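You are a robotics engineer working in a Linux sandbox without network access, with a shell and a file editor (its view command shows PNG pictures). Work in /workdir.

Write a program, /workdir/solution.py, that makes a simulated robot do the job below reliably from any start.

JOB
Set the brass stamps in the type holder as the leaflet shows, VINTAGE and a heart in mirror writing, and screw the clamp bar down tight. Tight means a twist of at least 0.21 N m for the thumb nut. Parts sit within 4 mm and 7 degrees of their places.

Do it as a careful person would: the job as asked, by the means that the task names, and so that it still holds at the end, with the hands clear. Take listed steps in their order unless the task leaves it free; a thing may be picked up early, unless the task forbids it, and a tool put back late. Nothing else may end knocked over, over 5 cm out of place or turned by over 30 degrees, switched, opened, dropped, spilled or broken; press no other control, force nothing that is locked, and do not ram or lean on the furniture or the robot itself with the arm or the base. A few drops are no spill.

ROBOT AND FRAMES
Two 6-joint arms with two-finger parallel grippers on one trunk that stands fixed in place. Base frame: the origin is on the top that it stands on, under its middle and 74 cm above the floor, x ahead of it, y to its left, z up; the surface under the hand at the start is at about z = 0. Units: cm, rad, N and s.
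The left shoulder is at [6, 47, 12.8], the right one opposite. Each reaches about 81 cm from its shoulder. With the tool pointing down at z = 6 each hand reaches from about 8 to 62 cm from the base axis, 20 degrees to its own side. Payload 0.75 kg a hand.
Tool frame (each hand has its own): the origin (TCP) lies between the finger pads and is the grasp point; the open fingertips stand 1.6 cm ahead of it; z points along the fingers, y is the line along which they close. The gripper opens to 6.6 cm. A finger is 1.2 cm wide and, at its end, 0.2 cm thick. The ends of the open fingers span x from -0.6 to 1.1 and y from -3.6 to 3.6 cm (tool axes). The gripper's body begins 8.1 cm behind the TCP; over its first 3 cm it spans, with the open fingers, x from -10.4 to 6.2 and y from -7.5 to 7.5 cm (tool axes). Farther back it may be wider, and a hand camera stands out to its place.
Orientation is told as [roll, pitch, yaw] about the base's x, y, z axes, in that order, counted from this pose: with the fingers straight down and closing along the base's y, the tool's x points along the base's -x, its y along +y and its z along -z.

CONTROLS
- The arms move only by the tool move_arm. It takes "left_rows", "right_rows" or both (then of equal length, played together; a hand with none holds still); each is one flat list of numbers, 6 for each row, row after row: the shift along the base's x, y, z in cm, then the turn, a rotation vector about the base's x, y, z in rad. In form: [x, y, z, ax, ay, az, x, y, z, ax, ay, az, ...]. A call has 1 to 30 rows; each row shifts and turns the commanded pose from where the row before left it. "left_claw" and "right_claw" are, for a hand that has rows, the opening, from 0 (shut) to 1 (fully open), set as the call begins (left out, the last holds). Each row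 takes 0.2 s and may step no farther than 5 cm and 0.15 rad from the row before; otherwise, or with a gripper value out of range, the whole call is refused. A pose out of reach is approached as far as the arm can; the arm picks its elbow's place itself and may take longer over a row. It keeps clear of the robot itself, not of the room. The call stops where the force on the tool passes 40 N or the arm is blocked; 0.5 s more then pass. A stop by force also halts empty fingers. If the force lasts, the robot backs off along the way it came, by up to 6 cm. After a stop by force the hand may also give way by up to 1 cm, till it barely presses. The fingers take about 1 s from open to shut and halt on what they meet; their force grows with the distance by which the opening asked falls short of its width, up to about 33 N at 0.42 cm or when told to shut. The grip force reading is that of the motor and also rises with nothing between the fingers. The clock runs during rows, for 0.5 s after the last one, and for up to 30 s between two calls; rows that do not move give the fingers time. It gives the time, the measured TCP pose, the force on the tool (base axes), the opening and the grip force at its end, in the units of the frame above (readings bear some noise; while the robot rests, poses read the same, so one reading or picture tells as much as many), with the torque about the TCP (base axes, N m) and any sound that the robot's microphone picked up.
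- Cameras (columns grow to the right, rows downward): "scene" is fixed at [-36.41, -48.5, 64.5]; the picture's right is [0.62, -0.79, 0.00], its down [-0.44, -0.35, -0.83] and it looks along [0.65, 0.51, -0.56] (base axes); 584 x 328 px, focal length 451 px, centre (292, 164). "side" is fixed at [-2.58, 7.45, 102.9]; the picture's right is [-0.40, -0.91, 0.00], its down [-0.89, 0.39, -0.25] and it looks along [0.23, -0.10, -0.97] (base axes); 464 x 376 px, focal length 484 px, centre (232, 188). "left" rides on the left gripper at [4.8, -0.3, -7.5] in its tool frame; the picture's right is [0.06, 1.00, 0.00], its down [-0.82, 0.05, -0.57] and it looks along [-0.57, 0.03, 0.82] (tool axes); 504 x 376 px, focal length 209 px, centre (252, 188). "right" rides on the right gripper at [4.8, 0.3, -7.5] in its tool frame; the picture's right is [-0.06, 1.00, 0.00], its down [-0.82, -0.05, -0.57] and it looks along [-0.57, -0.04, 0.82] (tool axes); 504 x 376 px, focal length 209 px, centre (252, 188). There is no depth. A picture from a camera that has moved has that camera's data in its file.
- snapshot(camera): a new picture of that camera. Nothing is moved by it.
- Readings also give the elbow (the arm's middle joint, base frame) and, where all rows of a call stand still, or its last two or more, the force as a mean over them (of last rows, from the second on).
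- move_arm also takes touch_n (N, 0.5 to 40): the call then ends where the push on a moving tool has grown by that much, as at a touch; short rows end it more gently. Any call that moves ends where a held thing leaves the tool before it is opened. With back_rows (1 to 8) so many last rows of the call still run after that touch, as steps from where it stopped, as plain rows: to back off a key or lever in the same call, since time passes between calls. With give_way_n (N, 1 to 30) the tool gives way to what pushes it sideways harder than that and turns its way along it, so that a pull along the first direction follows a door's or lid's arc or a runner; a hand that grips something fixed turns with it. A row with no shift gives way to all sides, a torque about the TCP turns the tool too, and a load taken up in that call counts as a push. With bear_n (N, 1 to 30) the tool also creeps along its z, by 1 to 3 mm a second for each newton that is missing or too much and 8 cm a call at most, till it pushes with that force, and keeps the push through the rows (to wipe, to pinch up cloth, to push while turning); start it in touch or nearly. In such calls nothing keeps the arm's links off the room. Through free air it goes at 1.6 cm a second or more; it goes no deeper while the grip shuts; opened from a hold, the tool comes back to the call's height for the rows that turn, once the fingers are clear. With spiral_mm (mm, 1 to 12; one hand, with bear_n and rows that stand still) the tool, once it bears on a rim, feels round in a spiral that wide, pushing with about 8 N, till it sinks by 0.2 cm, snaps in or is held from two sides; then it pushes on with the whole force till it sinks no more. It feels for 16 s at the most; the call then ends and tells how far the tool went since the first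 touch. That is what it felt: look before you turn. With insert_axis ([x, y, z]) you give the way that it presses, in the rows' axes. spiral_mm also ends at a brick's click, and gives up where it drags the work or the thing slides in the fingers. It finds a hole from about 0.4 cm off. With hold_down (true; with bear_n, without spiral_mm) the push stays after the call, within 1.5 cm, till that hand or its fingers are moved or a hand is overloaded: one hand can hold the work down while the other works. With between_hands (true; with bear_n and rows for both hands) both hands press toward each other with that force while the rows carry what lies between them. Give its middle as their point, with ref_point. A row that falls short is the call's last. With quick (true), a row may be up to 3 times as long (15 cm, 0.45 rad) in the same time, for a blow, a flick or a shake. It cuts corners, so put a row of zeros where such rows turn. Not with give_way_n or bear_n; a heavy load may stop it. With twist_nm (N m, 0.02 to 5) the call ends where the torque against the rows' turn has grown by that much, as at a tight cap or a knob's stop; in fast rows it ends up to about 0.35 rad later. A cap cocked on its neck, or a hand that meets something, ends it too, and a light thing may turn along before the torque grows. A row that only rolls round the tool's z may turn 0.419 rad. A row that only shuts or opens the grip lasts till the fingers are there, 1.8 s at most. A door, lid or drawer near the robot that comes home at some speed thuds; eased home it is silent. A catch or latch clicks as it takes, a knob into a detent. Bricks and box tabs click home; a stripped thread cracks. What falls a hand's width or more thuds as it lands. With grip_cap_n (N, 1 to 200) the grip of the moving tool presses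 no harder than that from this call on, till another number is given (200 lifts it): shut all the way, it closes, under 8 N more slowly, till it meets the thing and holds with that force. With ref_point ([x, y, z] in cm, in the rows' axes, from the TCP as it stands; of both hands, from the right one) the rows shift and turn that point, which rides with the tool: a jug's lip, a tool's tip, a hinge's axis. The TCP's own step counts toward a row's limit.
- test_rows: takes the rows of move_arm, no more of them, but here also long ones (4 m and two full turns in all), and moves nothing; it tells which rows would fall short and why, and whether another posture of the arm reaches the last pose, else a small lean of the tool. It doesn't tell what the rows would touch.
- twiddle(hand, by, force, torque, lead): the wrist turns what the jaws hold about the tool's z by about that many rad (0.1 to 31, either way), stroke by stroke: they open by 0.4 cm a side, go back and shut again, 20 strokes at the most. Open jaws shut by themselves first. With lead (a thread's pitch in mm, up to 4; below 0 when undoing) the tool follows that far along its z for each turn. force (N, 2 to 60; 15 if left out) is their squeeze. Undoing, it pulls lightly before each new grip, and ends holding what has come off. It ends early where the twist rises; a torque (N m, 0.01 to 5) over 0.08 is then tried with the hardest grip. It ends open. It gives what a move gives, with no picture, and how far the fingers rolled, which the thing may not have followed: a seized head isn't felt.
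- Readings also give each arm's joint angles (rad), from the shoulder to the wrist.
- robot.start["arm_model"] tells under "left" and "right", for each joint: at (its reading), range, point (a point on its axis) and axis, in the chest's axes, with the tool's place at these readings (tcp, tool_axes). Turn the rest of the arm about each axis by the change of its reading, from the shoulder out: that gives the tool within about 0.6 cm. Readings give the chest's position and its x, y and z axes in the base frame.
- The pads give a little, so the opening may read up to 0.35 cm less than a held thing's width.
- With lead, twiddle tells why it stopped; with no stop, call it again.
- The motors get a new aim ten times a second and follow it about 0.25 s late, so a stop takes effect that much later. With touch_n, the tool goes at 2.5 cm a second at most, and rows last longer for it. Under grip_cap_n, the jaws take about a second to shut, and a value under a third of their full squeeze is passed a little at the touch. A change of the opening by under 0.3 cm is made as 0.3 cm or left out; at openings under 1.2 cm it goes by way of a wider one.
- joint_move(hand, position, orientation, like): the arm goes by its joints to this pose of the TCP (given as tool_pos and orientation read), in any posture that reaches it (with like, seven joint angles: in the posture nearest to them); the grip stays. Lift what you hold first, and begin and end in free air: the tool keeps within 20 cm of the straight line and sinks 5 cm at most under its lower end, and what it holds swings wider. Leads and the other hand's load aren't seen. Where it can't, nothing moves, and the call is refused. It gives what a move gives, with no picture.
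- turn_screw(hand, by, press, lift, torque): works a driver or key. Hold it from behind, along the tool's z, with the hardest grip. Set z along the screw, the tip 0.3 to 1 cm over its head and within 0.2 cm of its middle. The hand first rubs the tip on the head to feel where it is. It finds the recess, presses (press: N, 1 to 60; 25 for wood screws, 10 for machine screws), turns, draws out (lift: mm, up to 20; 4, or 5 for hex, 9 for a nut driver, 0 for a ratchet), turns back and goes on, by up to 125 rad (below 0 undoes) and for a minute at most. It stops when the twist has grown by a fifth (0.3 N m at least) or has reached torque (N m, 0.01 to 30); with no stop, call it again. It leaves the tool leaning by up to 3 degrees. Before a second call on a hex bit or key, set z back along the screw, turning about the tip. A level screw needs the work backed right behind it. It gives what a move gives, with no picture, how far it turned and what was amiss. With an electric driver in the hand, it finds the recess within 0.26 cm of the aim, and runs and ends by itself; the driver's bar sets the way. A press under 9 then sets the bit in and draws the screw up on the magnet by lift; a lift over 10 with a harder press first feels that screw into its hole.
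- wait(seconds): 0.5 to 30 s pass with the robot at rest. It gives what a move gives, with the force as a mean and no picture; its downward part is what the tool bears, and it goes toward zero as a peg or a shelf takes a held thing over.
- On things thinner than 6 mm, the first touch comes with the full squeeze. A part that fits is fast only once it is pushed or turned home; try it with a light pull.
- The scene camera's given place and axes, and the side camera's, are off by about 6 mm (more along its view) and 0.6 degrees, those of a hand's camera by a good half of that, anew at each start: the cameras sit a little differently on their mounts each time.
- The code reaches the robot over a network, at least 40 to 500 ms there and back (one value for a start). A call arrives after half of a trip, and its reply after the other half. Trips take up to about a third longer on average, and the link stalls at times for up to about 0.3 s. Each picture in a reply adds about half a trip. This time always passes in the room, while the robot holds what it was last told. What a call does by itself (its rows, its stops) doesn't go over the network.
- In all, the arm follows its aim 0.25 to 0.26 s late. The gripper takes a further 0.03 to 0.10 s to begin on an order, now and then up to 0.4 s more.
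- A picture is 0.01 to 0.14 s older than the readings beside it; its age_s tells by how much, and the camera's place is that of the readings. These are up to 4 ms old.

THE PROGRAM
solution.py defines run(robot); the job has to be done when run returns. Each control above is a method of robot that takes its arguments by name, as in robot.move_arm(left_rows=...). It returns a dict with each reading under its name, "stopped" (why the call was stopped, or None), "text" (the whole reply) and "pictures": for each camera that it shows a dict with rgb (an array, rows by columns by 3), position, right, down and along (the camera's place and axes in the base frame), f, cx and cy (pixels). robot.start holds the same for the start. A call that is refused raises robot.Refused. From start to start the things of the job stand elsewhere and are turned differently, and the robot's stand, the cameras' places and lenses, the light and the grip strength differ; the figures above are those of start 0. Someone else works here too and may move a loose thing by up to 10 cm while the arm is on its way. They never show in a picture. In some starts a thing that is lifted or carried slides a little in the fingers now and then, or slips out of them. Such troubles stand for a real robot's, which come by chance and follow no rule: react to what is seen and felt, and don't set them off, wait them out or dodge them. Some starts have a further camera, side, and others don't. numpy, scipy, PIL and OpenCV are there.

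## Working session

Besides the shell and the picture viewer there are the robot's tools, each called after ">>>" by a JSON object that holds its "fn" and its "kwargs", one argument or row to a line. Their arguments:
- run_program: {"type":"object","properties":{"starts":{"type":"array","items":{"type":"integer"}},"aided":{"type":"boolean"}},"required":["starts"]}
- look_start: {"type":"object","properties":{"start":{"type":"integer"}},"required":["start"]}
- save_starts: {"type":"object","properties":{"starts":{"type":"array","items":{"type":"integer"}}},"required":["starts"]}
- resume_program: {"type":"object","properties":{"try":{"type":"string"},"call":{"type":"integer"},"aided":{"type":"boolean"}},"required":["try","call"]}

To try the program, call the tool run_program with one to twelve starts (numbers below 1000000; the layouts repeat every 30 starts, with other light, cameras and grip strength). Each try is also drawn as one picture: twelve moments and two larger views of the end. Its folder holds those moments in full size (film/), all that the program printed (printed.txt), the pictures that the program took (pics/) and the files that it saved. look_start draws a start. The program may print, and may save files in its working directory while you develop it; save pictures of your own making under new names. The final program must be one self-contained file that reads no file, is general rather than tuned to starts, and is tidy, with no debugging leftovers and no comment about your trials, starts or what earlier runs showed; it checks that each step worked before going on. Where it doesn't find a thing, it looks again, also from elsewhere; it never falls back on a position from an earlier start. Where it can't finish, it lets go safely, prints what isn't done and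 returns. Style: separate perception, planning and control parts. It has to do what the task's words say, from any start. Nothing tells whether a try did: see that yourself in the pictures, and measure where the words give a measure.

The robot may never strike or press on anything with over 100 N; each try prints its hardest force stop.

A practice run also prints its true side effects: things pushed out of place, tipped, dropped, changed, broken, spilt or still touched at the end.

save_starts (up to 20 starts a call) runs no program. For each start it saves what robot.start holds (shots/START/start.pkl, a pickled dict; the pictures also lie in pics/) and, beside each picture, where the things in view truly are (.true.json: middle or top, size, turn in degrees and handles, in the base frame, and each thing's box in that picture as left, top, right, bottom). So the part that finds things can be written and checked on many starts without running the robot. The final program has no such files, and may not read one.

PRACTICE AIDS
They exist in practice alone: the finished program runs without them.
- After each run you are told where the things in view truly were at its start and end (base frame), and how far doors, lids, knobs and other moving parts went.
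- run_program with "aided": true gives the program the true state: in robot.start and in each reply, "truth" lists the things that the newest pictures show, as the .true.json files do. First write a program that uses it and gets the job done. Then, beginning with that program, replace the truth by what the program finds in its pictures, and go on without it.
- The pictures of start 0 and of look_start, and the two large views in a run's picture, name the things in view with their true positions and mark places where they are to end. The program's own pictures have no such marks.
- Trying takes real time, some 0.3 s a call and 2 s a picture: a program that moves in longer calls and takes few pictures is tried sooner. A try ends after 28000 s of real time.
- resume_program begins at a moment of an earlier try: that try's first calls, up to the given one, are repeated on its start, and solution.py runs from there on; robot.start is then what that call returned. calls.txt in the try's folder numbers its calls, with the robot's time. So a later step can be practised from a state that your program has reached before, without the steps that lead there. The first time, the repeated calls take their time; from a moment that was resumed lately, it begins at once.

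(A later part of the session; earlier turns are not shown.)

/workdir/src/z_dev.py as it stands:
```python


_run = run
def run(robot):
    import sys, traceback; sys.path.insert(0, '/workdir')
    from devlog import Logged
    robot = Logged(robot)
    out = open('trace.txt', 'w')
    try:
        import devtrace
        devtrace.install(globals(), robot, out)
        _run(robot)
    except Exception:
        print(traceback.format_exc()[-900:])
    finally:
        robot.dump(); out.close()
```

```bash
cd /workdir && ls && wc -l src/*.py && cat build.sh && cat src/g_job.py
```

```text
__pycache__
build.sh
core.py
dev.py
devlog.py
devtrace.py
edit.py
explib.py
kin.py
pics
py
replay.py
runs
shots
show.py
solution.py
src
start0
tmp
tools.py
vis0.py
   133 src/a_base.py
   111 src/b_control.py
   353 src/c_vision.py
   598 src/d_parts.py
   353 src/e_plan.py
    94 src/f_hand.py
   407 src/g_job.py
    21 src/x_ctl.py
    51 src/x_explore.py
   101 src/x_mech.py
    23 src/x_nut.py
    16 src/z_dev.py
  2261 total
cat src/a_base.py src/b_control.py src/c_vision.py src/d_parts.py src/e_plan.py src/f_hand.py src/g_job.py > core.py
[ "$1" = dev ] && cat core.py src/z_dev.py > solution.py
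[ "$1" = final ] && cp core.py solution.py
true
# ----------------------------------------------------------------------------------------------
# The job
# ----------------------------------------------------------------------------------------------

# Tool poses (x, y toward the hand's own side, z, pitch, yaw) from which a hand sees its half of the table.
SURVEY = [(16, 32, 18, 0, 0), (26, 34, 18, 0, 0), (28, 32, 18, -0.35, 0), (30, 32, 18, -0.65, 0),
          (30, 10, 18, -0.65, 0), (28, 12, 18, -0.35, 0), (25, 8, 18, 0, 0), (16, 11, 18, 0, 0),
          (24, 6, 15, 0, -1.5), (26, 20, 15, -0.3, -1.5), (24, 24, 15, 0, 1.5), (26, 8, 15, -0.2, 1.5)]
SURVEY_SHIFTS = [(0, 0, 0), (-1, 4, -2), (0, -4, -1)]
MOST_SETBACKS, MOST_MOVES, MOST_INSPECTIONS = 20, 70, 14
# Twists in N m. Each time the fingers have slipped on the nut, less margin over TIGHT is asked for.
SNUG, TIGHT = 0.1, 0.21
TWIST_AIMS = TIGHT + np.array([0.08, 0.06, 0.04, 0.03, 0.02, 0.02])


class Job:
    def __init__(self, robot):
        self.scene = Scene()
        self.hands = {side: Hand(robot, side, self.scene) for side in SIDE}
        self.hand, self.surveys, self.close_looks, self.moves = None, 0, 0, 0
        self.spot = None
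        self.turned, self.tight = 0.0, False

    # Looking

    def use(self, side):
        """One hand works at a time, and the other waits at its side of the table."""
        if self.hand not in (None, self.hands[side]):
            self.hand.go_home()
        self.hand = self.hands[side]
        return self.hand

    def calibrate(self):
        for hand in self.hands.values():
            hand.move(hand.home)
        for side, hand in self.hands.items():
            hand.move(tool_pose((32, 46 * SIDE[side], 10), 0, 0.35))
            views = []
            for opening in (FULL_OPENING, 3.6, 1.5):
                hand.grip(opening)
                views.append(hand.picture())
            self.scene.registration.mounts[side] = find_mount(side, views)
            hand.move(hand.home, opening=FULL_OPENING)

    def survey(self):
        """Look over the whole table, each time from somewhat other poses."""
        shift, views = SURVEY_SHIFTS[self.surveys % len(SURVEY_SHIFTS)], []
        self.surveys += 1
        for side in SIDE:
            hand = self.use(side)
            for x, y, z, pitch, yaw in SURVEY:
                tool = tool_pose(np.add((x, y, z), shift) * (1, SIDE[side], 1), 0, pitch, yaw * SIDE[side])
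                hand.travel(tool, FULL_OPENING)
                views.append(hand.look())
        if not self.scene.register(views):
            raise Trouble('the board, the holder or the leaflet was not found')
        self.scene.recheck(views)
        self.scene.identify(views)

    def close_views(self, point, count):
        """Pictures of a point from several sides, each time from somewhat other ones."""
        self.close_looks += 1
        side, poses = look_poses(point, obstacles(self.scene), count, self.hand.side, self.close_looks % (math.pi / 2))
        hand, views = self.use(side), []
        for tool in poses:
            hand.travel(tool, FULL_OPENING)
            views.append(hand.look())
            self.scene.track(views[-1])
        if views:
            hand.lift()
        return views

    def inspect(self, point):
        """Look at a place from several sides, and find out what lies there."""
        views = self.close_views(point, 4)
        if views:
            self.scene.recheck(views, point)
            self.scene.identify(views, point, close=True)

    def missing(self):
        return [name for name in ORDER if name not in self.scene.parts]

    def inspect_doubtful(self):
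        """Look closely at all that has no name yet, and where the missing parts were last."""
        inspected = []
        while len(inspected) < MOST_INSPECTIONS:
            lost = [spot for name, spot in self.scene.last_seen.items() if name in self.missing()]
            spots = [spot for spot in self.scene.unknown + lost
                     if all(np.linalg.norm((spot - other)[:2]) > 1.5 for other in inspected)]
            if not spots:
                break
            inspected.append(spots[0])
            self.inspect(spots[0])

    def take_stock(self):
        """Find all the parts: first where the work was last, then all over the table."""
        spot, self.spot = self.spot, None
        if spot is not None:
            self.inspect(spot)
        if spot is None or self.missing():
            self.survey()
            self.inspect_doubtful()

    def look_in_hand(self, hand):
        """Take a picture with a load. Returns whether it shows the holder in its place."""
        in_place = self.scene.track(hand.look())
        if not hand.load.in_sight or abs(hand.arm.width - hand.load.grasp.width) > 0.6:
            raise Trouble(f'{hand.load.name} has slipped in the fingers')
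        return in_place

    def check(self, hand, name, frame, strict=False):
        """See that a part just let go has come to rest at this pose; if not, find out where it is."""
        self.scene.parts[name] = frame
        view = hand.look()
        self.scene.track(view)
        if not (is_upright(frame) and self.scene.confirm(name, [view], strict)):
            self.scene.forget(name)
            self.inspect(frame[:3, 3])
        if name not in self.scene.parts:
            self.spot = None
            raise Trouble(f'{name} is not where it was put')

    # Moving parts

    def pick(self, hand, name, move):
        scene = self.scene
        scene.parts[name], self.spot = move.frame, move.frame[:3, 3]
        hand.travel(hovering(move.frame @ move.grasp.tool), move.opening)
        for tolerance in (0.3, 0.12):
            view = hand.look()
            scene.track(view)
            if not scene.confirm(name, [view]):
                scene.forget(name)
                raise Trouble(f'{name} is not where it was')
            tool = scene.parts[name] @ move.grasp.tool
            hand.settle(backed_off(tool, 2.6), tolerance)
        frame = scene.parts.pop(name)
        hand.move(tool, pace=1.5, free=False)
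        if difference(hand.tool, tool)[:3] @ tool[:3, 2] > 0.5:
            raise Trouble(f'the fingers met something on the way to {name}')
        hand.settle(tool, 0.1)
        hand.grip(0)
        if abs(hand.arm.width - move.grasp.width + 0.1) > 0.25:
            raise Trouble(f'{name} was not gripped as planned')
        hand.load = Load(name, inverse(hand.tool) @ frame, move.grasp)
        hand.lift()

    def put_down(self, hand, target):
        name, level = hand.load.name, target[2, 3] - height_of(hand.load.name, target)

        def tool(height):
            return shifted(target, height * Z) @ inverse(hand.load.frame)

        hand.travel(hovering(tool(0)))
        self.spot = target[:3, 3]
        self.look_in_hand(hand)
        hand.move(tool(1.2))
        self.look_in_hand(hand)
        hand.move(tool(0), free=False)
        # A part that touches down early at a second place too just sits lower in the fingers than it seemed to.
        if (hand.tool - tool(0))[2, 3] > 0.45 and not hand.load.touched_early:
            hand.load.touched_early = True
            self.scene.unknown.append(target[:3, 3])
            raise Trouble(f'something lies where {name} was to be put down')
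        hand.release(1.2)
        self.check(hand, name, resting(name, target, level), strict=True)

    def unload(self, hand):
        """Put down what a hand still holds after a setback."""
        if hand.load:
            name, grasp = hand.load.name, Grasp(inverse(hand.load.frame), hand.load.grasp.width)
            target = Planner(self.scene, name).place_for(hand.side, hand.tool @ hand.load.frame, grasp)
            if target is None:
                raise Trouble(f'there is no room to put {name} down')
            self.put_down(hand, target)
            self.spot = None

    def seat_tool(self, hand, seat, offset):
        """The tool pose that holds the load at an offset from a seat in the holder."""
        return self.scene.holder @ shifted(seat, offset) @ inverse(hand.load.frame)

    def offset_from(self, hand, seat):
        return (inverse(self.scene.holder) @ hand.tool @ hand.load.frame - seat)[:3, 3]

    def look_at_seat(self, hand, seat):
        if not self.look_in_hand(hand):
            raise Trouble('the holder is not where it was')
        tool = self.seat_tool(hand, seat, 1.3 * Z)
        if tool[2, 2] > -math.cos(0.3) or not reachable(hand.side, tool, slack=0.15):
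            raise Trouble(f'{hand.load.name} has tipped in the fingers')

    def come_over(self, hand, seat):
        hand.travel(hovering(self.seat_tool(hand, seat, 0 * Z)))
        self.spot = (self.scene.holder @ seat)[:3, 3]
        self.look_at_seat(hand, seat)

    def line_up(self, hand, seat, offset):
        """Hold the load exactly at an offset from its seat, by a close look."""
        hand.settle(self.seat_tool(hand, seat, offset), 0.2)
        self.look_at_seat(hand, seat)
        hand.settle(self.seat_tool(hand, seat, offset), 0.06)
        if np.any(np.abs(self.offset_from(hand, seat) - offset) > (0.4, 0.4, 0.6)):
            raise Trouble(f'{hand.load.name} does not line up with its seat')

    def lower(self, hand, seat, offset, tolerance):
        """Lower the load to an offset from its seat. False if it comes to stand on something higher."""
        hand.move(self.seat_tool(hand, seat, offset), free=False)
        return self.offset_from(hand, seat)[2] < offset[2] + tolerance

    def set_stamp(self, hand):
        """Lower a stamp between the rails a little behind its seat, and slide it up to the stamp before."""
        name, behind = hand.load.name, -0.45
        seat = SEATS[name]
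        self.come_over(hand, seat)
        hand.move(self.seat_tool(hand, seat, (behind, 0, 2.8)))
        for across in (0, 0, 0.14, -0.14):
            self.line_up(hand, seat, (behind, across, 1.3))
            if self.lower(hand, seat, (behind, across, 0.05), 0.4):
                break
        else:
            raise Trouble(f'{name} does not go down between the rails')
        for push in (0.22, 0.4):
            hand.move(self.seat_tool(hand, seat, (push, across, 0.05)), free=False)
            if self.offset_from(hand, seat)[0] < push - 0.12:
                break
        hand.release(1.3)
        self.check(hand, name, self.scene.holder @ seat)

    def set_bar(self, hand):
        """Bring the bar's nose up to the heart just above the stud, then lower its hole over the stud."""
        seat = SEATS['bar']
        self.come_over(hand, seat)
        above = STUD_TOP - FLOOR + 0.22
        hand.move(self.seat_tool(hand, seat, (-0.35, 0, 3.0)))
        hand.settle(self.seat_tool(hand, seat, (-0.35, 0, above)), 0.15)
        for along, across in ((-0.04, 0), (-0.04, 0), (-0.16, 0), (0.1, 0), (-0.04, 0.13), (-0.04, -0.13)):
            self.line_up(hand, seat, (along, across, above))
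            if all(self.lower(hand, seat, (along, across, height), 0.26) for height in (1.0, 0.0)):
                break
        else:
            raise Trouble('the bar does not go down over the stud')
        hand.release(1.3)
        self.check(hand, 'bar', self.scene.holder @ seat)

    # The nut

    def nut_is_on(self):
        """Whether the nut is on its thread, so that pulling at it would lift the holder."""
        miss = (inverse(self.scene.holder) @ self.scene.parts['nut'] - SEATS['nut'])[:2, 3]
        return self.tight or (self.turned > 0 and np.linalg.norm(miss) < 0.8)

    def nut_height(self):
        """Height of the nut's middle in the holder, as far as it has been turned."""
        return max(STUD_TOP + 0.6 - self.turned * THREAD_PITCH / (2 * math.pi), SEATS['nut'][2, 3])

    def stroke(self, hand, grasp_tool, roll, screwing=True):
        """Roll the wrist about the stud; when screwing, follow the nut down with a light push."""
        start, path = hand.q[5], []
        rolls = np.linspace(start, roll, 2 + int(abs(roll - start) / 0.13))
        for before, after in zip(rolls, rolls[1:]):
            self.turned += (after - before) * screwing
            height = self.nut_height() - 0.06 * screwing
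            path.append(joint_angles(hand.side, nut_tool(hand.side, self.scene.holder, grasp_tool, height, after)))
        hand.follow(path, free=False)

    def set_nut(self, hand):
        """Set the nut level on the stud and give it its first turn."""
        scene, self.turned = self.scene, 0.0
        low, high = screwing_range(hand.side, self.seat_tool(hand, SEATS['nut'], 0 * Z), obstacles(scene))
        tool = nut_tool(hand.side, scene.holder, inverse(hand.load.frame), self.nut_height(), low)
        seat = inverse(scene.holder) @ tool @ hand.load.frame
        self.come_over(hand, seat)
        hand.move(self.seat_tool(hand, seat, 1.4 * Z))
        self.line_up(hand, seat, 0.4 * Z)
        hand.move(self.seat_tool(hand, seat, -0.2 * Z), free=False)
        self.stroke(hand, inverse(hand.load.frame), high - 0.1)
        hand.release(1.1)
        self.check(hand, 'nut', scene.holder @ pose((STUD, 0, self.nut_height())))

    def screw_gently(self, hand, high, idle):
        """Turn the nut in small steps till the twist is high enough, the fingers slip or the stroke ends.

        Returns the highest mean twist of three steps. idle collects the torques read while the nut runs free.
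        """
        start, twists, highest = hand.q[5], [0.0, 0.0], 0.0
        while hand.q[5] < high and highest < TWIST_AIMS[0]:
            torque = hand.arm.roll(0.035 if max(twists) > SNUG else 0.12)
            twists.append(torque - np.median(idle))
            highest = max(highest, np.mean(twists[-3:]))
            if max(twists) > SNUG:
                # That is far enough for slipping pads to pass a whole ridge of the knurl.
                high = min(high, hand.q[5] + 0.45)
            else:
                idle.append(torque)
        self.turned += hand.q[5] - start
        # Fingertips that have sunk to the bar may have felt that rather than the nut.
        above_bar = apply(inverse(self.scene.holder) @ hand.tool, FINGERTIP)[2] - FLOOR - 2 * HALF['bar'][2]
        return highest if above_bar > 0.05 else 0.0

    def tighten(self):
        """Screw the nut down stroke by stroke, feeling for the twist as it nears the bar."""
        scene, grasp = self.scene, SPINNING_GRASP
        seated, boxes = scene.holder @ SEATS['nut'] @ grasp.tool, obstacles(scene, 'nut')
        ranges = {side: screwing_range(side, seated, boxes) for side in SIDE}
        merits = {side: np.ptp(ranges[side]) - strain(side, seated) + 0.5 * (side == self.hand.side) for side in SIDE}
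        hand = self.use(max(merits, key=merits.get))
        (low, high), idle, self.spot = ranges[hand.side], [], seated[:3, 3]
        if high - low < 1:
            raise Trouble('there is no room to turn the nut')
        hand.travel(hovering(nut_tool(hand.side, scene.holder, grasp.tool, self.nut_height(), low)), 4.0)
        if not scene.track(hand.look()):
            self.spot = None
            raise Trouble('the holder is not where it was')
        tool = nut_tool(hand.side, scene.holder, grasp.tool, self.nut_height(), low)
        hand.settle(backed_off(tool, 1.6), 0.1)
        hand.settle(tool, 0.07)
        idle += [hand.arm.roll(0.05) for _ in range(3)]
        limit, aims, twist = self.turned + 45, list(TWIST_AIMS), 0.0
        while not self.tight:
            hand.grip(0)
            if abs(hand.arm.width - 2.85) > 0.3 or self.turned > limit or not aims:
                raise Trouble('the nut does not screw down')
            if self.turned < 23:
                self.stroke(hand, grasp.tool, min(high - 0.1, hand.q[5] + 24 - self.turned))
            if self.turned >= 23:
                twist = max(twist, self.screw_gently(hand, high - 0.15, idle))
                if twist > SNUG:
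                    self.tight = twist >= aims.pop(0)
                    grasp, high = FIRM_GRASP, low + 1
            if not self.tight:
                hand.grip(4.0)
                self.stroke(hand, grasp.tool, low, screwing=False)
                hand.settle(nut_tool(hand.side, scene.holder, grasp.tool, self.nut_height(), low), 0.07)
        hand.release(1.1)
        scene.parts['nut'] = scene.holder @ SEATS['nut']

    # The whole

    def review(self, names):
        """Look along the holder and make sure that these parts are seated."""
        views = [view for x in (11, 4, -4) for view in self.close_views(apply(self.scene.holder, (x, 0, 3)), 2)]
        self.spot = None
        for name in [name for name in names if not self.scene.confirm(name, views, strict=True)]:
            if name in self.scene.parts:
                self.inspect(self.scene.parts[name][:3, 3])
        if not all(is_seated(self.scene, name) for name in names):
            raise Trouble('not seated: ' + ', '.join(name for name in names if not is_seated(self.scene, name)))

    def move_part(self, name, aside):
        move = Planner(self.scene, name).next_move(aside) or Planner(self.scene, name, least_room=-0.2).next_move(aside)
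        if move is None:
            self.spot = self.scene.parts[name][:3, 3]
            self.scene.forget(name)
            raise Trouble(f'no way was found to grip {name}')
        hand = self.use(move.hand)
        self.pick(hand, name, move)
        if move.target is not None:
            self.put_down(hand, move.target)
        else:
            {'bar': self.set_bar, 'nut': self.set_nut}.get(name, self.set_stamp)(hand)

    def assemble(self):
        while self.moves < MOST_MOVES:
            if self.missing():
                raise Trouble('not found: ' + ', '.join(self.missing()))
            name, aside = next_part(self.scene)
            if name is None or self.nut_is_on():
                if not self.tight:
                    self.tighten()
                return self.review(ORDER)
            if name == 'bar' and not aside:
                self.review(LINE)
            self.moves += 1
            self.move_part(name, aside)

    def work(self):
        for _ in range(MOST_SETBACKS):
            try:
                if self.hand:
                    self.hand.withdraw()
                    self.unload(self.hand)
                else:
                    self.calibrate()
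                self.take_stock()
                return self.assemble()
            except Trouble as trouble:
                print('Setback:', trouble)

    def finish(self):
        """Put down what is held, take the hands away and tell how things stand."""
        for hand in self.hands.values():
            for step in (Hand.withdraw, self.unload, Hand.withdraw, self.unload, Hand.go_home):
                try:
                    step(hand)
                except Trouble as trouble:
                    print('Setback:', trouble)
        undone = [name + ' is not in its place' for name in ORDER if not is_seated(self.scene, name)]
        undone += [] if self.tight else ['the nut is not tight']
        print('Not done: ' + '; '.join(undone) if undone else 'Done: the line is set and the clamp is tight.')


def run(robot):
    job = Job(robot)
    try:
        job.work()
    finally:
        job.finish()
```

```bash
cd /workdir && cat src/d_parts.py
```

```text
# ----------------------------------------------------------------------------------------------
# Perception: the loose parts
# ----------------------------------------------------------------------------------------------

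# A part's frame lies in its middle. A stamp's letter faces +z, its top toward +y; the bar's nose is at +x.
STAMP_WIDTHS = {'V': 2.0, 'I': 1.2, 'N': 1.8, 'T': 1.7, 'A': 2.2, 'G': 2.3, 'E': 1.6, 'heart': 2.5, 'L': 1.4, 'H': 2.6}
HALF = {name: np.array([width / 2, 1.1, 1.15]) for name, width in STAMP_WIDTHS.items()}
HALF.update(bar=np.array([3.55, 1.1, 0.5]), nut=np.array([1.5, 1.5, 0.6]))
LETTER_LEVEL, RELIEF, CHAMFER, BAR_HOLE = 1.05, 0.2, 0.15, -1.5
BRASS, BLUE, PALE = np.array([[0.25, 0, -0.475], [-0.325, 0, 0.25], [0, 1, -0.7]])
GLYPH_CELL, LETTER_CELL = 0.02, 0.08
# Half the width of each mirrored letter, and the middle lines of its strokes.
STROKES = {
    'V': (0.88, [[(-0.8, 1), (0, -0.68), (0.8, 1)]]),
    'I': (0.51, [[(-1, 0.68), (1, 0.68)], [(-1, -0.68), (1, -0.68)], [(0, -1), (0, 1)]]),
    'N': (0.84, [[(-0.67, 1), (-0.67, -1)], [(0.67, 1), (0.67, -1)], [(-0.75, -0.75), (0.75, 0.75)]]),
    'T': (0.76, [[(-1, 0.68), (1, 0.68)], [(0, -1), (0, 0.68)]]),
    'A': (1.0, [[(-0.88, -1), (0, 0.68), (0.88, -1)], [(-0.5, -0.31), (0.5, -0.31)]]),
    'G': (1.07, [[(0.91 * math.cos(t), 0.68 * math.sin(t)) for t in np.linspace(2.35, -3.04, 24)],
                 [(-1, -0.07), (-0.12, -0.07)]]),
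    'E': (0.69, [[(-1, 0.68), (1, 0.68)], [(-1, -0.68), (1, -0.68)], [(0.53, -1), (0.53, 1)], [(-0.4, 0), (0.5, 0)]]),
    'L': (0.62, [[(-1, -0.68), (1, -0.68)], [(0.45, -1), (0.45, 1)]]),
    'H': (1.25, [[(-1.08, 1), (-1.08, -1)], [(1.08, 1), (1.08, -1)], [(-1, 0), (1, 0)]])}


def centred_steps(half, cell):
    return np.arange(-round(half / cell), round(half / cell) + 1) * cell


def draw_glyph(name):
    """The raised shape on a stamp's face as an image, indexed by x and y."""
    places = grid_of(centred_steps(1.6, GLYPH_CELL), centred_steps(1.6, GLYPH_CELL), 0.0)
    image = np.zeros(places.shape[:2], np.uint8)

    def pixels(points):
        return ((np.array(points)[:, ::-1] + 1.6) / GLYPH_CELL).round().astype(np.int32)

    if name == 'heart':
        t = np.linspace(0, 2 * math.pi, 80)
        heights = 0.15 + 0.78 * np.cos(t) - 0.3 * np.cos(2 * t) - 0.12 * np.cos(3 * t) - 0.06 * np.cos(4 * t)
        return cv2.fillPoly(image, [pixels(np.c_[0.97 * np.sin(t) ** 3, heights])], 1)
    half_width, strokes = STROKES[name]
    cv2.polylines(image, [pixels(stroke) for stroke in strokes], False, 1, 15)
    return image * (np.abs(places[..., :2]) < (half_width, 0.84)).all(2)


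def glyph_lines(glyph, sharp):
    """The outline of a raised shape: half way up its wall, or only the sharp upper rim where the wall is hidden."""
    lines = []
    for contour in cv2.findContours(glyph, cv2.RETR_LIST, cv2.CHAIN_APPROX_NONE)[0]:
        corners = cv2.approxPolyDP(contour, 1.2, True)[:, 0, ::-1] * GLYPH_CELL - 1.6
        corners = np.c_[corners, np.full(len(corners), LETTER_LEVEL + sharp * RELIEF / 2)]
        for start, end in zip(corners, np.roll(corners, 1, axis=0)):
            if np.linalg.norm(end - start) > 0.12:
                inward = unit(np.cross(end - start, Z))
                lines.append(line(start, end, inward, PALE, 0.15, Z, sharp * (-inward - 0.1 * Z)))
    return lines


def solid_lines(sections, channel):
    """The outline of a convex solid, given by level sections (anticlockwise corners, height) from the bottom up."""
    corners = np.array([np.c_[section, np.full(len(section), height)] for section, height in sections])
    following = np.roll(corners, -1, axis=1)
    walls = unit(np.cross((following - corners)[:-1], np.diff(corners, axis=0)))
    faces = np.concatenate([0 * walls[:1] - Z, walls, 0 * walls[:1] + Z])
    edges = [(corners, following, faces[:-1], faces[1:]), (corners[:-1], corners[1:], walls, np.roll(walls, 1, axis=1))]
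    return [line(start, end, -one - other, channel, 0.25, *order) for arrays in edges
            for start, end, one, other in zip(*[array.reshape(-1, 3) for array in arrays])
            for order in ((one, other), (other, one))]


def ring(radius, count=24):
    angles = np.arange(count) * 2 * math.pi / count
    return radius * np.c_[np.cos(angles), np.sin(angles)]


def hole_lines(centre, radius, channel):
    rim = np.c_[ring(radius, 16), np.zeros(16)]
    return [line(centre + start, centre + end, start + end, channel, 1)
            for start, end in zip(rim, np.roll(rim, 1, axis=0))]


def rectangle(half):
    return half[:2] * np.array([(1, 1), (-1, 1), (-1, -1), (1, -1)])


SOFT_GLYPHS = {name: cv2.GaussianBlur(draw_glyph(name).astype(np.float32), (0, 0), 4) for name in STAMP_WIDTHS}


def letter_template(name, sight=Z):
    """Places on a stamp's face, and how much of the raised shape and its walls is seen at each from a direction."""
    places = grid_of(*[centred_steps(half - 0.02, LETTER_CELL) for half in HALF[name][:2]], LETTER_LEVEL)
    sweep = np.linspace(-0.4, 0.4, 3)[:, None, None, None] * RELIEF * sight[:2] / max(sight[2], 0.25)
    index = ((places[..., :2] + sweep + 1.6) / GLYPH_CELL).round().astype(int).clip(0, len(SOFT_GLYPHS[name]) - 1)
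    return places, SOFT_GLYPHS[name][index[..., 0], index[..., 1]].max(0)


TEMPLATES = {name: letter_template(name)[1] for name in STAMP_WIDTHS}


def outline_lines(name):
    if name == 'bar':
        return (solid_lines([(rectangle(HALF[name]), z) for z in (-0.5, 0.5)], BLUE)
                + hole_lines(np.array([BAR_HOLE, 0, 0.5]), 0.47, BLUE))
    if name == 'nut':
        return solid_lines([(ring(1.485), z) for z in (-0.6, 0.6)], BRASS) + hole_lines(0.6 * Z, 0.43, LIGHT)
    body, foot = rectangle(HALF[name]), rectangle(HALF[name] - CHAMFER)
    return solid_lines([(foot, -1.15), (body, CHAMFER - 1.15), (body, 1.15 - RELIEF)], BRASS)


def face_lines(name):
    """What a stamp's face shows from close by: the letter's rim, and the border between the dark face and the sides."""
    corners = np.c_[rectangle(HALF[name]), np.full(4, 1.15 - RELIEF)]
    following = np.roll(corners, -1, axis=0)
    border = [line(start, end, side - Z, LIGHT, 0.12, side, -Z)
              for start, end, side in zip(corners, following, unit(np.cross(following - corners, Z)))]
    return glyph_lines(draw_glyph(name), True) + border


LETTER_EDGES = {name: Edges(glyph_lines(draw_glyph(name), False)) for name in STAMP_WIDTHS}
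OUTLINES = {name: Edges(outline_lines(name)) for name in HALF}
HELD_EDGES = {name: Edges(outline_lines(name) + (face_lines(name) if name in STAMP_WIDTHS else [])) for name in HALF}


def views_of(views, point, most=6):
    """The nearest pictures that show the point."""
    around = point + 0.6 * np.array([[X, -X, Y, -Y]])
    showing = [view for view in views if (point - view.camera[:3, 3]) @ view.camera[:3, 2] > 3
               and view.at(view.project(around))[1].sum() >= 3]
    return sorted(showing, key=lambda view: np.linalg.norm(point - view.camera[:3, 3]))[:most]


def fit_edges(edges, start, views, reaches, spread):
    """Move a thing from the pose `start` until its edges lie on those in the pictures.

    Edges are sought within each of the reaches (cm) in turn; spread tells how far each coordinate of the
    pose may be off. Returns the pose and the share of its edges that the pictures bear out.
    """
    prior, twist, frame = np.diag(np.asarray(spread, float) ** -2), np.zeros(6), start
    for reach in reaches:
        matrix, vector, close, expected = prior.copy(), -prior @ twist, 0.0, 0
        for view in views:
            radius = max(2.0, reach * view.focal / np.linalg.norm(frame[:3, 3] - view.camera[:3, 3]))
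            points, slope, offset, count = match_edges(view, edges, frame, radius)
            rows = twist_rows(points, slope, frame[:3, 3])
            weighted = rows.T * edge_weights(offset, radius)
            matrix, vector = matrix + weighted @ rows, vector + weighted @ offset
            close, expected = close + np.exp(-offset ** 2 / 2).sum(), expected + count
        twist = twist + np.linalg.solve(matrix, vector)
        frame = twisted(start, twist, start[:3, 3])
    return frame, close / max(expected, 12)


def sight_of(view, frame):
    """The direction from a stamp's face to the camera, in the stamp's axes."""
    return unit(apply(inverse(frame), view.camera[:3, 3]) - LETTER_LEVEL * Z)


def letter_match(name, frame, view):
    """For a stamp in about this pose: its letter's correlation with a picture, its contrast, and the share in sight."""
    frame = fit_edges(LETTER_EDGES[name], frame, [view], (0.2, 0.1, 0.1), (0.1, 0.1, 0.1, 0.001, 0.001, 0.02))[0]
    places, template = letter_template(name, sight_of(view, frame))
    colours, free = view.at(view.project(apply(frame, places)))
    raised, sunk = colours[free & (template > 0.8), 1], colours[free & (template < 0.3), 1]
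    if free.mean() <= 0.5 or not (len(raised) and len(sunk)):
        return 0.0, 0.0, 0.001
    light, dark = np.median(raised), np.percentile(sunk, 40)
    correlation = np.corrcoef(colours[free] @ PALE, template[free])[0, 1]
    return correlation, max(light - dark, 0) / (light + dark + 1), free.mean()


ON_FLAT = (1.0, 1.0, 0.01, 0.001, 0.001, 0.3)
ANY_POSE = (1.0, 1.0, 0.6, 0.3, 0.3, 0.3)


def fit_letter(name, start, views):
    """Refine a stamp's pose by its letter. Also returns how well the nearest pictures match that letter."""
    if not views:
        return start, 0.0
    frame = fit_edges(LETTER_EDGES[name], start, views, (0.3, 0.3, 0.2, 0.1, 0.1), ON_FLAT)[0]
    correlations, _, shares = np.transpose([letter_match(name, frame, view) for view in views[:4]])
    distances = [np.linalg.norm(view.camera[:3, 3] - frame[:3, 3]) for view in views[:4]]
    return frame, np.average(correlations, weights=(shares / distances) ** 6)


def spot_letters(views, centre, radius, level):
    """The best place of each letter among stamps that stand on the level: a list of (score, name, pose)."""
    steps = centred_steps(radius, LETTER_CELL)
    light = blend(views, grid_of(centre[0] + steps, centre[1] + steps, level + 1.15 + LETTER_LEVEL)) @ PALE
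    light = np.nan_to_num(light, nan=20).astype(np.float32)
    middle, best = (len(steps) - 1) / 2, {name: (-1.0, name, None) for name in STAMP_WIDTHS}
    for degrees in range(0, 360, 10):
        turned = cv2.warpAffine(light, cv2.getRotationMatrix2D((middle, middle), -degrees, 1), light.shape,
                                borderMode=cv2.BORDER_REFLECT)
        for name, template in TEMPLATES.items():
            scores = cv2.matchTemplate(turned, template, cv2.TM_CCOEFF_NORMED)
            if scores.max() > best[name][0]:
                cell = np.unravel_index(scores.argmax(), scores.shape) + (np.array(template.shape) - 1) / 2
                frame = flat_pose(*centre[:2], level + 1.15, math.radians(degrees))
                best[name] = (scores.max(), name, frame @ pose((*(cell - middle) * LETTER_CELL, 0)))
    return list(best.values())


def tilt_of(frame):
    return math.acos(min(1.0, max(-1.0, frame[2, 2])))


def height_of(name, frame):
    """Height of a part's middle above its lowest point."""
    up = np.abs(frame[2, :3])
    return 1.5 * math.hypot(*up[:2]) + 0.6 * up[2] if name == 'nut' else up @ HALF[name]


def righting(direction):
    """The least turn, as a rotation vector, that makes a direction point up."""
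    normal = np.cross(direction, Z)
    return unit(normal) * math.atan2(np.linalg.norm(normal), direction[2])


def upper_axis(frame):
    """That one of a frame's six axis directions which points up the most, in the frame itself."""
    index = np.abs(frame[2, :3]).argmax()
    return np.eye(3)[index] * np.sign(frame[2, index])


def touching(name, frame, level):
    """The pose raised or lowered until the part's lowest point is on a level."""
    return shifted(frame, (level + height_of(name, frame) - frame[2, 3]) * Z)


def resting(name, frame, level):
    """The pose laid flat on a level."""
    return touching(name, pose(frame[:3, 3], rot(righting(frame[:3, :3] @ upper_axis(frame))) @ frame[:3, :3]), level)


def fit_outline(name, starts, views, levels):
    """The best fit of a part's outline from several rough poses, laid flat on a level unless it clearly leans."""
    edges, loose = OUTLINES[name], ON_FLAT if name in STAMP_WIDTHS else ANY_POSE
    rough = sorted((fit_edges(edges, start, views[:4], (0.8, 0.8, 0.5, 0.3, 0.2, 0.1), loose) for start in starts),
                   key=lambda fit: -fit[1])
    free = max((fit_edges(edges, frame, views, (0.4, 0.3, 0.2, 0.1, 0.1), ANY_POSE) for frame, _ in rough[:3]),
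               key=lambda fit: fit[1])
    flat = max((fit_edges(edges, resting(name, frame, level), views, (0.3, 0.2, 0.1, 0.1), ON_FLAT)
                for level in levels for frame in (rough[0][0], free[0])), key=lambda fit: fit[1])
    return free if free[1] > flat[1] + 0.08 else flat


def corners_of(name, margin=0.0):
    return np.array(list(itertools.product((1, -1), repeat=3))) * (HALF[name] + margin)


def rim_pieces():
    """The corners of short pieces of the board's wooden rim."""
    inner, outer = rectangle(MAT_HALF), rectangle(BOARD_HALF)
    return [np.array([(*(corners[k - 1] + (corners[k] - corners[k - 1]) * part / 10), z) for corners in (inner, outer)
                      for part in (piece, piece + 1) for z in (-MAT_LEVEL, 0.1)])
            for k in range(4) for piece in range(10)]


def tinted(view, board, parts):
    """A copy of the view that tells how much each pixel has the colour of brass and of the bar.

    Glare, and the colour of wood on the board's rim, leave that open. Known parts have neither colour.
    """
    view, blueness = copy.copy(view), (view.rgb[..., 2] + 4) / (view.rgb[..., 0] + 4)
    off_rim = np.ones_like(view.free)
    for corners in rim_pieces():
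        view.blank(off_rim, apply(board, corners), 1)
    brass = np.minimum((0.8 - blueness) / 0.15, np.maximum(np.where(off_rim, 1, 0.35), (0.63 - blueness) / 0.1))
    tints = np.dstack([np.maximum(brass, 0.3 * view.glare), (blueness - 1.2) / 0.2])
    view.rgb = np.clip(tints, 0, 1).astype(np.float32)
    for name, frame in parts.items():
        view.blank(view.rgb, apply(frame, corners_of(name, 0.1)), 1)
    return view


BOX_TURNS = [turn for axes in itertools.permutations(np.eye(3)) for signs in itertools.product((1, -1), repeat=3)
             for turn in [np.array(axes) * signs] if np.linalg.det(turn) > 0]


def letter_evidence(name, frame, views):
    """From 0 to 1, how surely the pictures show a stamp's letter on its face; about a half if none shows that face."""
    facing = [view for view in views if sight_of(view, frame)[2] > 0.22]
    facing.sort(key=lambda view: -sight_of(view, frame)[2])
    if not facing:
        return 0.45 if frame[2, 2] < -0.7 else 0.5
    return np.interp(max(np.prod(letter_match(name, frame, view)[:2]) for view in facing[:2]), (0.15, 0.4), (0, 1))


def turn_to_letter(name, box, views):
< truncated lines 291-313 >
...t)


def is_upright(frame):
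    return tilt_of(frame) < 0.9


# The leaflet's frame lies in the middle of its foot, z up along the sheet and x into it.
LEAFLET_HALF_WIDTH, LEAFLET_HEIGHT, LEAFLET_LEAN = 21.0, 29.5, 0.45
LEAFLET_EDGES = Edges(
    [line((0, y, 1), (0, y, LEAFLET_HEIGHT), Y, 0 * X, 1, -X) for y in (-LEAFLET_HALF_WIDTH, LEAFLET_HALF_WIDTH)]
    + [line((0, -LEAFLET_HALF_WIDTH, LEAFLET_HEIGHT), (0, LEAFLET_HALF_WIDTH, LEAFLET_HEIGHT), Z, 0 * X, 1, -X)])


def find_leaflet(board, views):
    """The leaflet stands behind the board. Returns its pose and how well the pictures bear it out."""
    ahead = [view for view in views if view.camera[0, 2] > 0.3]
    leaning = pose(rotation=rot(LEAFLET_LEAN * Y))
    starts = [board @ flat_pose(along, BOARD_HALF[1] + back, -MAT_LEVEL, math.pi / 2) @ leaning
              for back in (2, 6) for along in range(-12, 13, 3)]
    return max((fit_edges(LEAFLET_EDGES, start, ahead, (2, 2, 1.5, 1, 0.5, 0.3, 0.1), (2, 2, 0.01, 0.001, 0.001, 0.05))
                for start in starts), key=lambda fit: fit[1])


def inside(frame, points, low, high):
    """Which points lie over the rectangle from low to high in the frame."""
    local = apply(inverse(frame), points)[..., :2]
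    return np.all((local > low[:2]) & (local < high[:2]), axis=-1)


class Load:
    """A part between the fingers: its pose in the tool frame, followed in the hand camera's pictures."""
    SLIDING = (0.5, 0.02, 0.5, 0.02, 0.15, 0.02)

    def __init__(self, name, frame, grasp):
        # The closing fingers centre the part and turn it square to their pads.
        turn = rot(np.cross(frame[:3, :3] @ grasp.tool[:3, 1], Y))
        self.name, self.grasp, self.frame = name, grasp, pose(frame[:3, 3] * (1, 0, 1), turn @ frame[:3, :3])
        self.in_sight, self.touched_early = True, False

    def corners(self, margin=0.0):
        return apply(self.frame, corners_of(self.name, margin))

    def follow(self, view):
        """Take over how the part sits in a picture: wholly where it has slid, else by half. False if it is not seen."""
        def fit(start):
            return fit_edges(edges, start, [view], (0.3, 0.3, 0.2, 0.1, 0.1), self.SLIDING)

        edges = (HELD_EDGES if sight_of(view, self.frame)[2] > 0.45 else OUTLINES)[self.name]
        seen, support = fit(self.frame)
        if support < 0.72:
            starts = [twisted(self.frame, np.array([x, 0, z, 0, pitch, 0]), FINGERTIP)
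                      for x in (-0.4, 0, 0.4) for z in (0, 0.4) for pitch in (-0.2, 0, 0.2)]
            seen, support = max([(seen, support + 0.08)] + [fit(start) for start in starts], key=lambda entry: entry[1])
        slide = difference(self.frame, seen) * (1, 0, 1, 0, 1, 0)
        # A part slides out of the fingers; it comes farther into them only by tipping.
        if support > 0.5 and slide[2] > -0.3 - abs(slide[4]):
            slid = np.linalg.norm(slide[:3]) > 0.2 or abs(slide[4]) > 0.06
            self.frame = twisted(self.frame, slide if slid else slide / 2, self.frame[:3, 3])
        return support > 0.3


FLOOR = 1.38


class Scene:
    """What the pictures have shown of the work: poses in the base frame."""

    def __init__(self):
        self.registration = Registration()
        self.gains, self.leaflet = {}, None
        self.parts = {}
        self.guessed = set()  # stamps that were told by their shape alone
        self.last_seen = {}  # where parts have gone missing
        self.unknown = []  # places where something lies that has no name yet

    @property
    def sought(self):
        return [name for name in HALF if name not in self.parts]

    @property
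    def board(self):
        return self.registration.frame('board')

    @property
    def holder(self):
        return self.registration.frame('holder')

    def take_in(self, name, frame, guessed=False):
        """Note where a part is. Whatever had its name before needs another look."""
        if name in self.parts:
            self.unknown.append(self.parts[name][:3, 3])
        self.parts[name] = frame
        self.guessed = self.guessed | {name} if guessed else self.guessed - {name}

    def is_open(self, name):
        return name not in self.parts or name in self.guessed

    def forget(self, name):
        self.last_seen[name] = self.parts.pop(name)[:3, 3]

    def ground(self, points):
        """Height of the table, the board or the holder's plate under the points."""
        on_board = inside(self.board, points, -BOARD_HALF, BOARD_HALF)
        return np.where(inside(self.holder, points, *HOLDER_BOXES[0]), MAT_LEVEL + FLOOR, MAT_LEVEL * on_board)

    def levels_near(self, point, radius=2.5):
        return np.unique(self.ground(point + np.c_[ring(radius, 8), np.zeros(8)]))

    def bears(self, name, frame):
        """Whether the ground is right under a part that is level, and nowhere higher."""
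        bottom = frame[2, 3] - height_of(name, frame)
        return (np.abs(self.levels_near(frame[:3, 3], 0.3) - bottom).min() < 0.2
                and self.ground(apply(frame, corners_of(name, -0.3))).max() < bottom + 0.2)

    def carry_along(self, holder_before):
        """What lies on the holder has moved with it."""
        for name, frame in self.parts.items():
            if inside(holder_before, frame[:3, 3], *HOLDER_BOXES[0]):
                self.parts[name] = self.holder @ inverse(holder_before) @ frame

    def balance_colours(self, views, board):
        """Scale the colours of each camera so that the mat is the same grey in all its pictures."""
        mat = apply(board, grid_of(*[centred_steps(half - 2, 0.5) for half in MAT_HALF], 0.0).reshape(1, -1, 3))
        for hand in SIDE:
            own = [view for view in views if view.hand == hand]
            self.gains[hand] = (70 / np.nanmedian(blend(own, mat)[0], axis=0)).astype(np.float32)
            for view in own:
                view.rgb *= self.gains[hand]

    def register(self, views):
        """Find the board, the holder and the leaflet in pictures from all over the table."""
        def support(rough):
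            self.registration.restarted(views, *rough)
            return support_of('board', views) * support_of('holder', views)

        boards, before = [find_board(*top_view(views, MAT_LEVEL + 0.5), band) for band in (4, 2, 14)], self.holder
        if not self.gains:
            self.balance_colours(views, flat_pose(*boards[0][:2], MAT_LEVEL, boards[0][2]))
        holders = [find_holder(*top_view(views, MAT_LEVEL + PLATE_TOP), channel) for channel in (2, 1)]
        holders += [] if self.leaflet is None else [(*before[:2, 3], yaw_of(before))]
        registration = self.registration.restarted(views, *max(itertools.product(boards, holders), key=support))
        leaflet, leaflet_support = find_leaflet(registration.frame('board'), views)
        if min(leaflet_support, support_of('board', views), support_of('holder', views)) < 0.35:
            return False
        self.registration, self.leaflet = registration, leaflet
        self.carry_along(before)
        return True

    def masked(self, view, level):
        """A copy of the view in which the known parts with their middles above a level are masked."""
        view = copy.copy(view)
        view.free = view.free.copy()
        for name, frame in self.parts.items():
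            if frame[2, 3] > level:
                view.blank(view.free, apply(frame, corners_of(name)), 1)
        return view

    def track(self, view):
        """Refine the poses of the arm and the holder with one picture. False if the holder is not in its place."""
        registration, before, bare = self.registration, self.holder, self.masked(view, 0.0)
        saved = registration.x.copy(), registration.covariance.copy()
        registration.loosen(view.hand, 0.08)
        registration.absorb([bare], (8, 5, 3, 2, 2))
        view.support = bare.support
        if bare.support['holder'][1] > 25 and support_of('holder', [bare]) < 0.35:
            registration.x, registration.covariance = saved
            return False
        view.tool, view.camera = bare.tool, bare.camera
        self.carry_along(before)
        return True

    def confirm(self, name, views, strict=False):
        """Check that a part is about where it was, and refine its pose.

        Unless strict, a part in the hand's shadow passes with a poorer match if it has not moved.
        """
        before = self.parts[name]
        views = views_of(views, before[:3, 3])
        if name in STAMP_WIDTHS and is_upright(before):
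            frame, score = fit_letter(name, before, views)
            good, poor = 0.84, 0.6
            if score < good:
                fits = [fit_letter(name, before @ pose((*shift, 0)), views) for shift in ring(0.3, 8)]
                better = [fit for fit in fits if fit[1] > score + 0.05]
                frame, score = max(better, key=lambda fit: fit[1], default=(frame, score))
            if score > good:
                self.guessed = self.guessed - {name}
        else:
            views = [self.masked(view, before[2, 3] + 0.3) for view in views]
            frame, score = fit_edges(OUTLINES[name], before, views, (0.6, 0.4, 0.3, 0.2, 0.1, 0.1), ON_FLAT)
            good, poor = 0.4, 0.2
        found = score > (good if strict or np.linalg.norm((frame - before)[:3, 3]) > 0.3 else poor)
        if found:
            self.parts[name] = frame
        return found

    def blobs(self, views, near=None):
        """Patches in the colours of the parts that no known part accounts for: a list of (blue, places)."""
        places = grid_of(np.arange(3, 57, 0.25), np.arange(-50, 50, 0.25), 0.0)
        places[..., 2] = self.ground(places) + 0.7
        free = ~inside(self.holder, places, (-17.5, -1.9), (PLATE_ENDS[0] - 1, 1.9))
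        free &= ~inside(self.leaflet, places, (-1, -LEAFLET_HALF_WIDTH), (99, LEAFLET_HALF_WIDTH))
        if near is not None:
            free &= np.linalg.norm(places - near, axis=2) < 7
        votes, found = np.nan_to_num(blend((tinted(view, self.board, self.parts) for view in views), places, 2)), []
        for blue in (0, 1):
            mask = cv2.morphologyEx(np.uint8((votes[..., blue] > 0.52) & free), cv2.MORPH_OPEN, np.ones((4, 4)))
            count, labels = cv2.connectedComponents(mask)
            found += [(blue, places[labels == k]) for k in range(1, count) if np.sum(labels == k) > 20]
        return found

    def find_letters(self, places, views, least):
        """Take in the upright stamps in a patch whose letters match at least so well."""
        centre, candidates = places.mean(0), []
        radius = np.linalg.norm(places - centre, axis=1).max() + 1.2
        nearest = views_of(views, centre) or views
        for level in self.levels_near(centre):
            spotted = sorted(spot_letters(nearest, centre, radius, level), key=lambda entry: -entry[0])
            candidates += [(name, *fit_letter(name, frame, views_of(views, frame[:3, 3])))
                           for score, name, frame in spotted[:4] if score > 0.65]
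        taken = False
        for name, frame, score in sorted(candidates, key=lambda entry: -entry[2]):
            apart = all(np.linalg.norm((frame - other)[:2, 3]) > HALF[known].min() + 0.7 * HALF[name].min()
                        for known, other in self.parts.items())
            if score > (least if self.is_open(name) else 0.95) and apart and self.bears(name, frame):
                self.take_in(name, frame)
                taken = True
        return taken

    def fit_patch(self, name, places, views):
        """The pose of a part that fits a patch best, and a score for it."""
        centre = places.mean(0)
        views, levels = views_of(views, centre, 8), self.levels_near(centre)
        if not views:
            return None, 0.0
        if name == 'bar':
            along = np.linalg.svd(places[:, :2] - centre[:2], full_matrices=False)[2][0]
            turns = [rot(math.atan2(along[1], along[0]) * Z) @ rot(roll * X) for roll in (0, -0.5, 0.5, math.pi / 2)]
        elif name == 'nut':
            turns = [np.eye(3)] + [rot(yaw * Z) @ rot(tilt * X) for tilt in (0.5, 1.5)
                                   for yaw in np.arange(6) * math.pi / 3]
        else:
            turns = [rot(yaw * Z) @ rot(axis * math.pi / 2) for axis in (0 * X, X, Y, 2 * X)
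                     for yaw in np.arange(6) * math.pi / 6]
        starts = [touching(name, pose(centre, turn), level) for turn in turns for level in levels]
        if name == 'bar':
            starts = [start @ pose(shift * X) for start in starts for shift in (-1, 0, 1)]
        frame, score = fit_outline(name, starts, views, levels)
        if name == 'bar':
            return turn_to_hole(frame, views), score
        if name == 'nut':
            return frame if frame[2, 2] > 0 else frame @ pose(rotation=rot(math.pi * X)), score
        return turn_to_letter(name, frame, views)

    def identify(self, views, near=None, close=False):
        """Find the parts that are not yet known. From afar, only what is beyond doubt is taken in.

        What is left over is kept in `unknown`, to be looked at more closely or kept clear of.
        """
        if close:
            self.find_letters(near + np.c_[ring(2.0), np.zeros(24)], views, 0.9)
        while any([self.find_letters(places, views, 0.86 if close else 0.94)
                   for blue, places in self.blobs(views, near) if not blue]):
            pass
        fits = [(name, *self.fit_patch(name, places, views)) for blue, places in self.blobs(views, near)
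                for name in HALF if self.is_open(name) and (name == 'bar') == blue and (close or name == 'nut')]
        for name, frame, score in sorted(fits, key=lambda entry: -entry[2]):
            clear = score > 0.35 if close else score > 0.7 and tilt_of(frame) < 0.02
            if clear and all(np.linalg.norm((frame - other)[:3, 3]) > 1.0 for other in self.parts.values()):
                guessed = name in STAMP_WIDTHS and letter_evidence(name, frame, views_of(views, frame[:3, 3])) < 0.9
                if name not in self.parts or (name in self.guessed and not guessed):
                    self.take_in(name, frame, guessed)
        spots = [places.mean(0) for _, places in sorted(self.blobs(views, near), key=lambda blob: -len(blob[1]))]
        if near is not None:
            covered = [near] + spots + [frame[:3, 3] for frame in self.parts.values()]
            spots += [spot for spot in self.unknown if np.linalg.norm((covered - spot)[:, :2], axis=1).min() > 2]
        self.unknown = spots if self.sought else []

    def recheck(self, views, near=None):
        """Forget the parts, of all or of those near a point, that the pictures no longer show in their places."""
        for name, frame in list(self.parts.items()):
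            if (near is None or np.linalg.norm(frame[:3, 3] - near) < 4) and not self.confirm(name, views, strict=True):
                self.forget(name)
```

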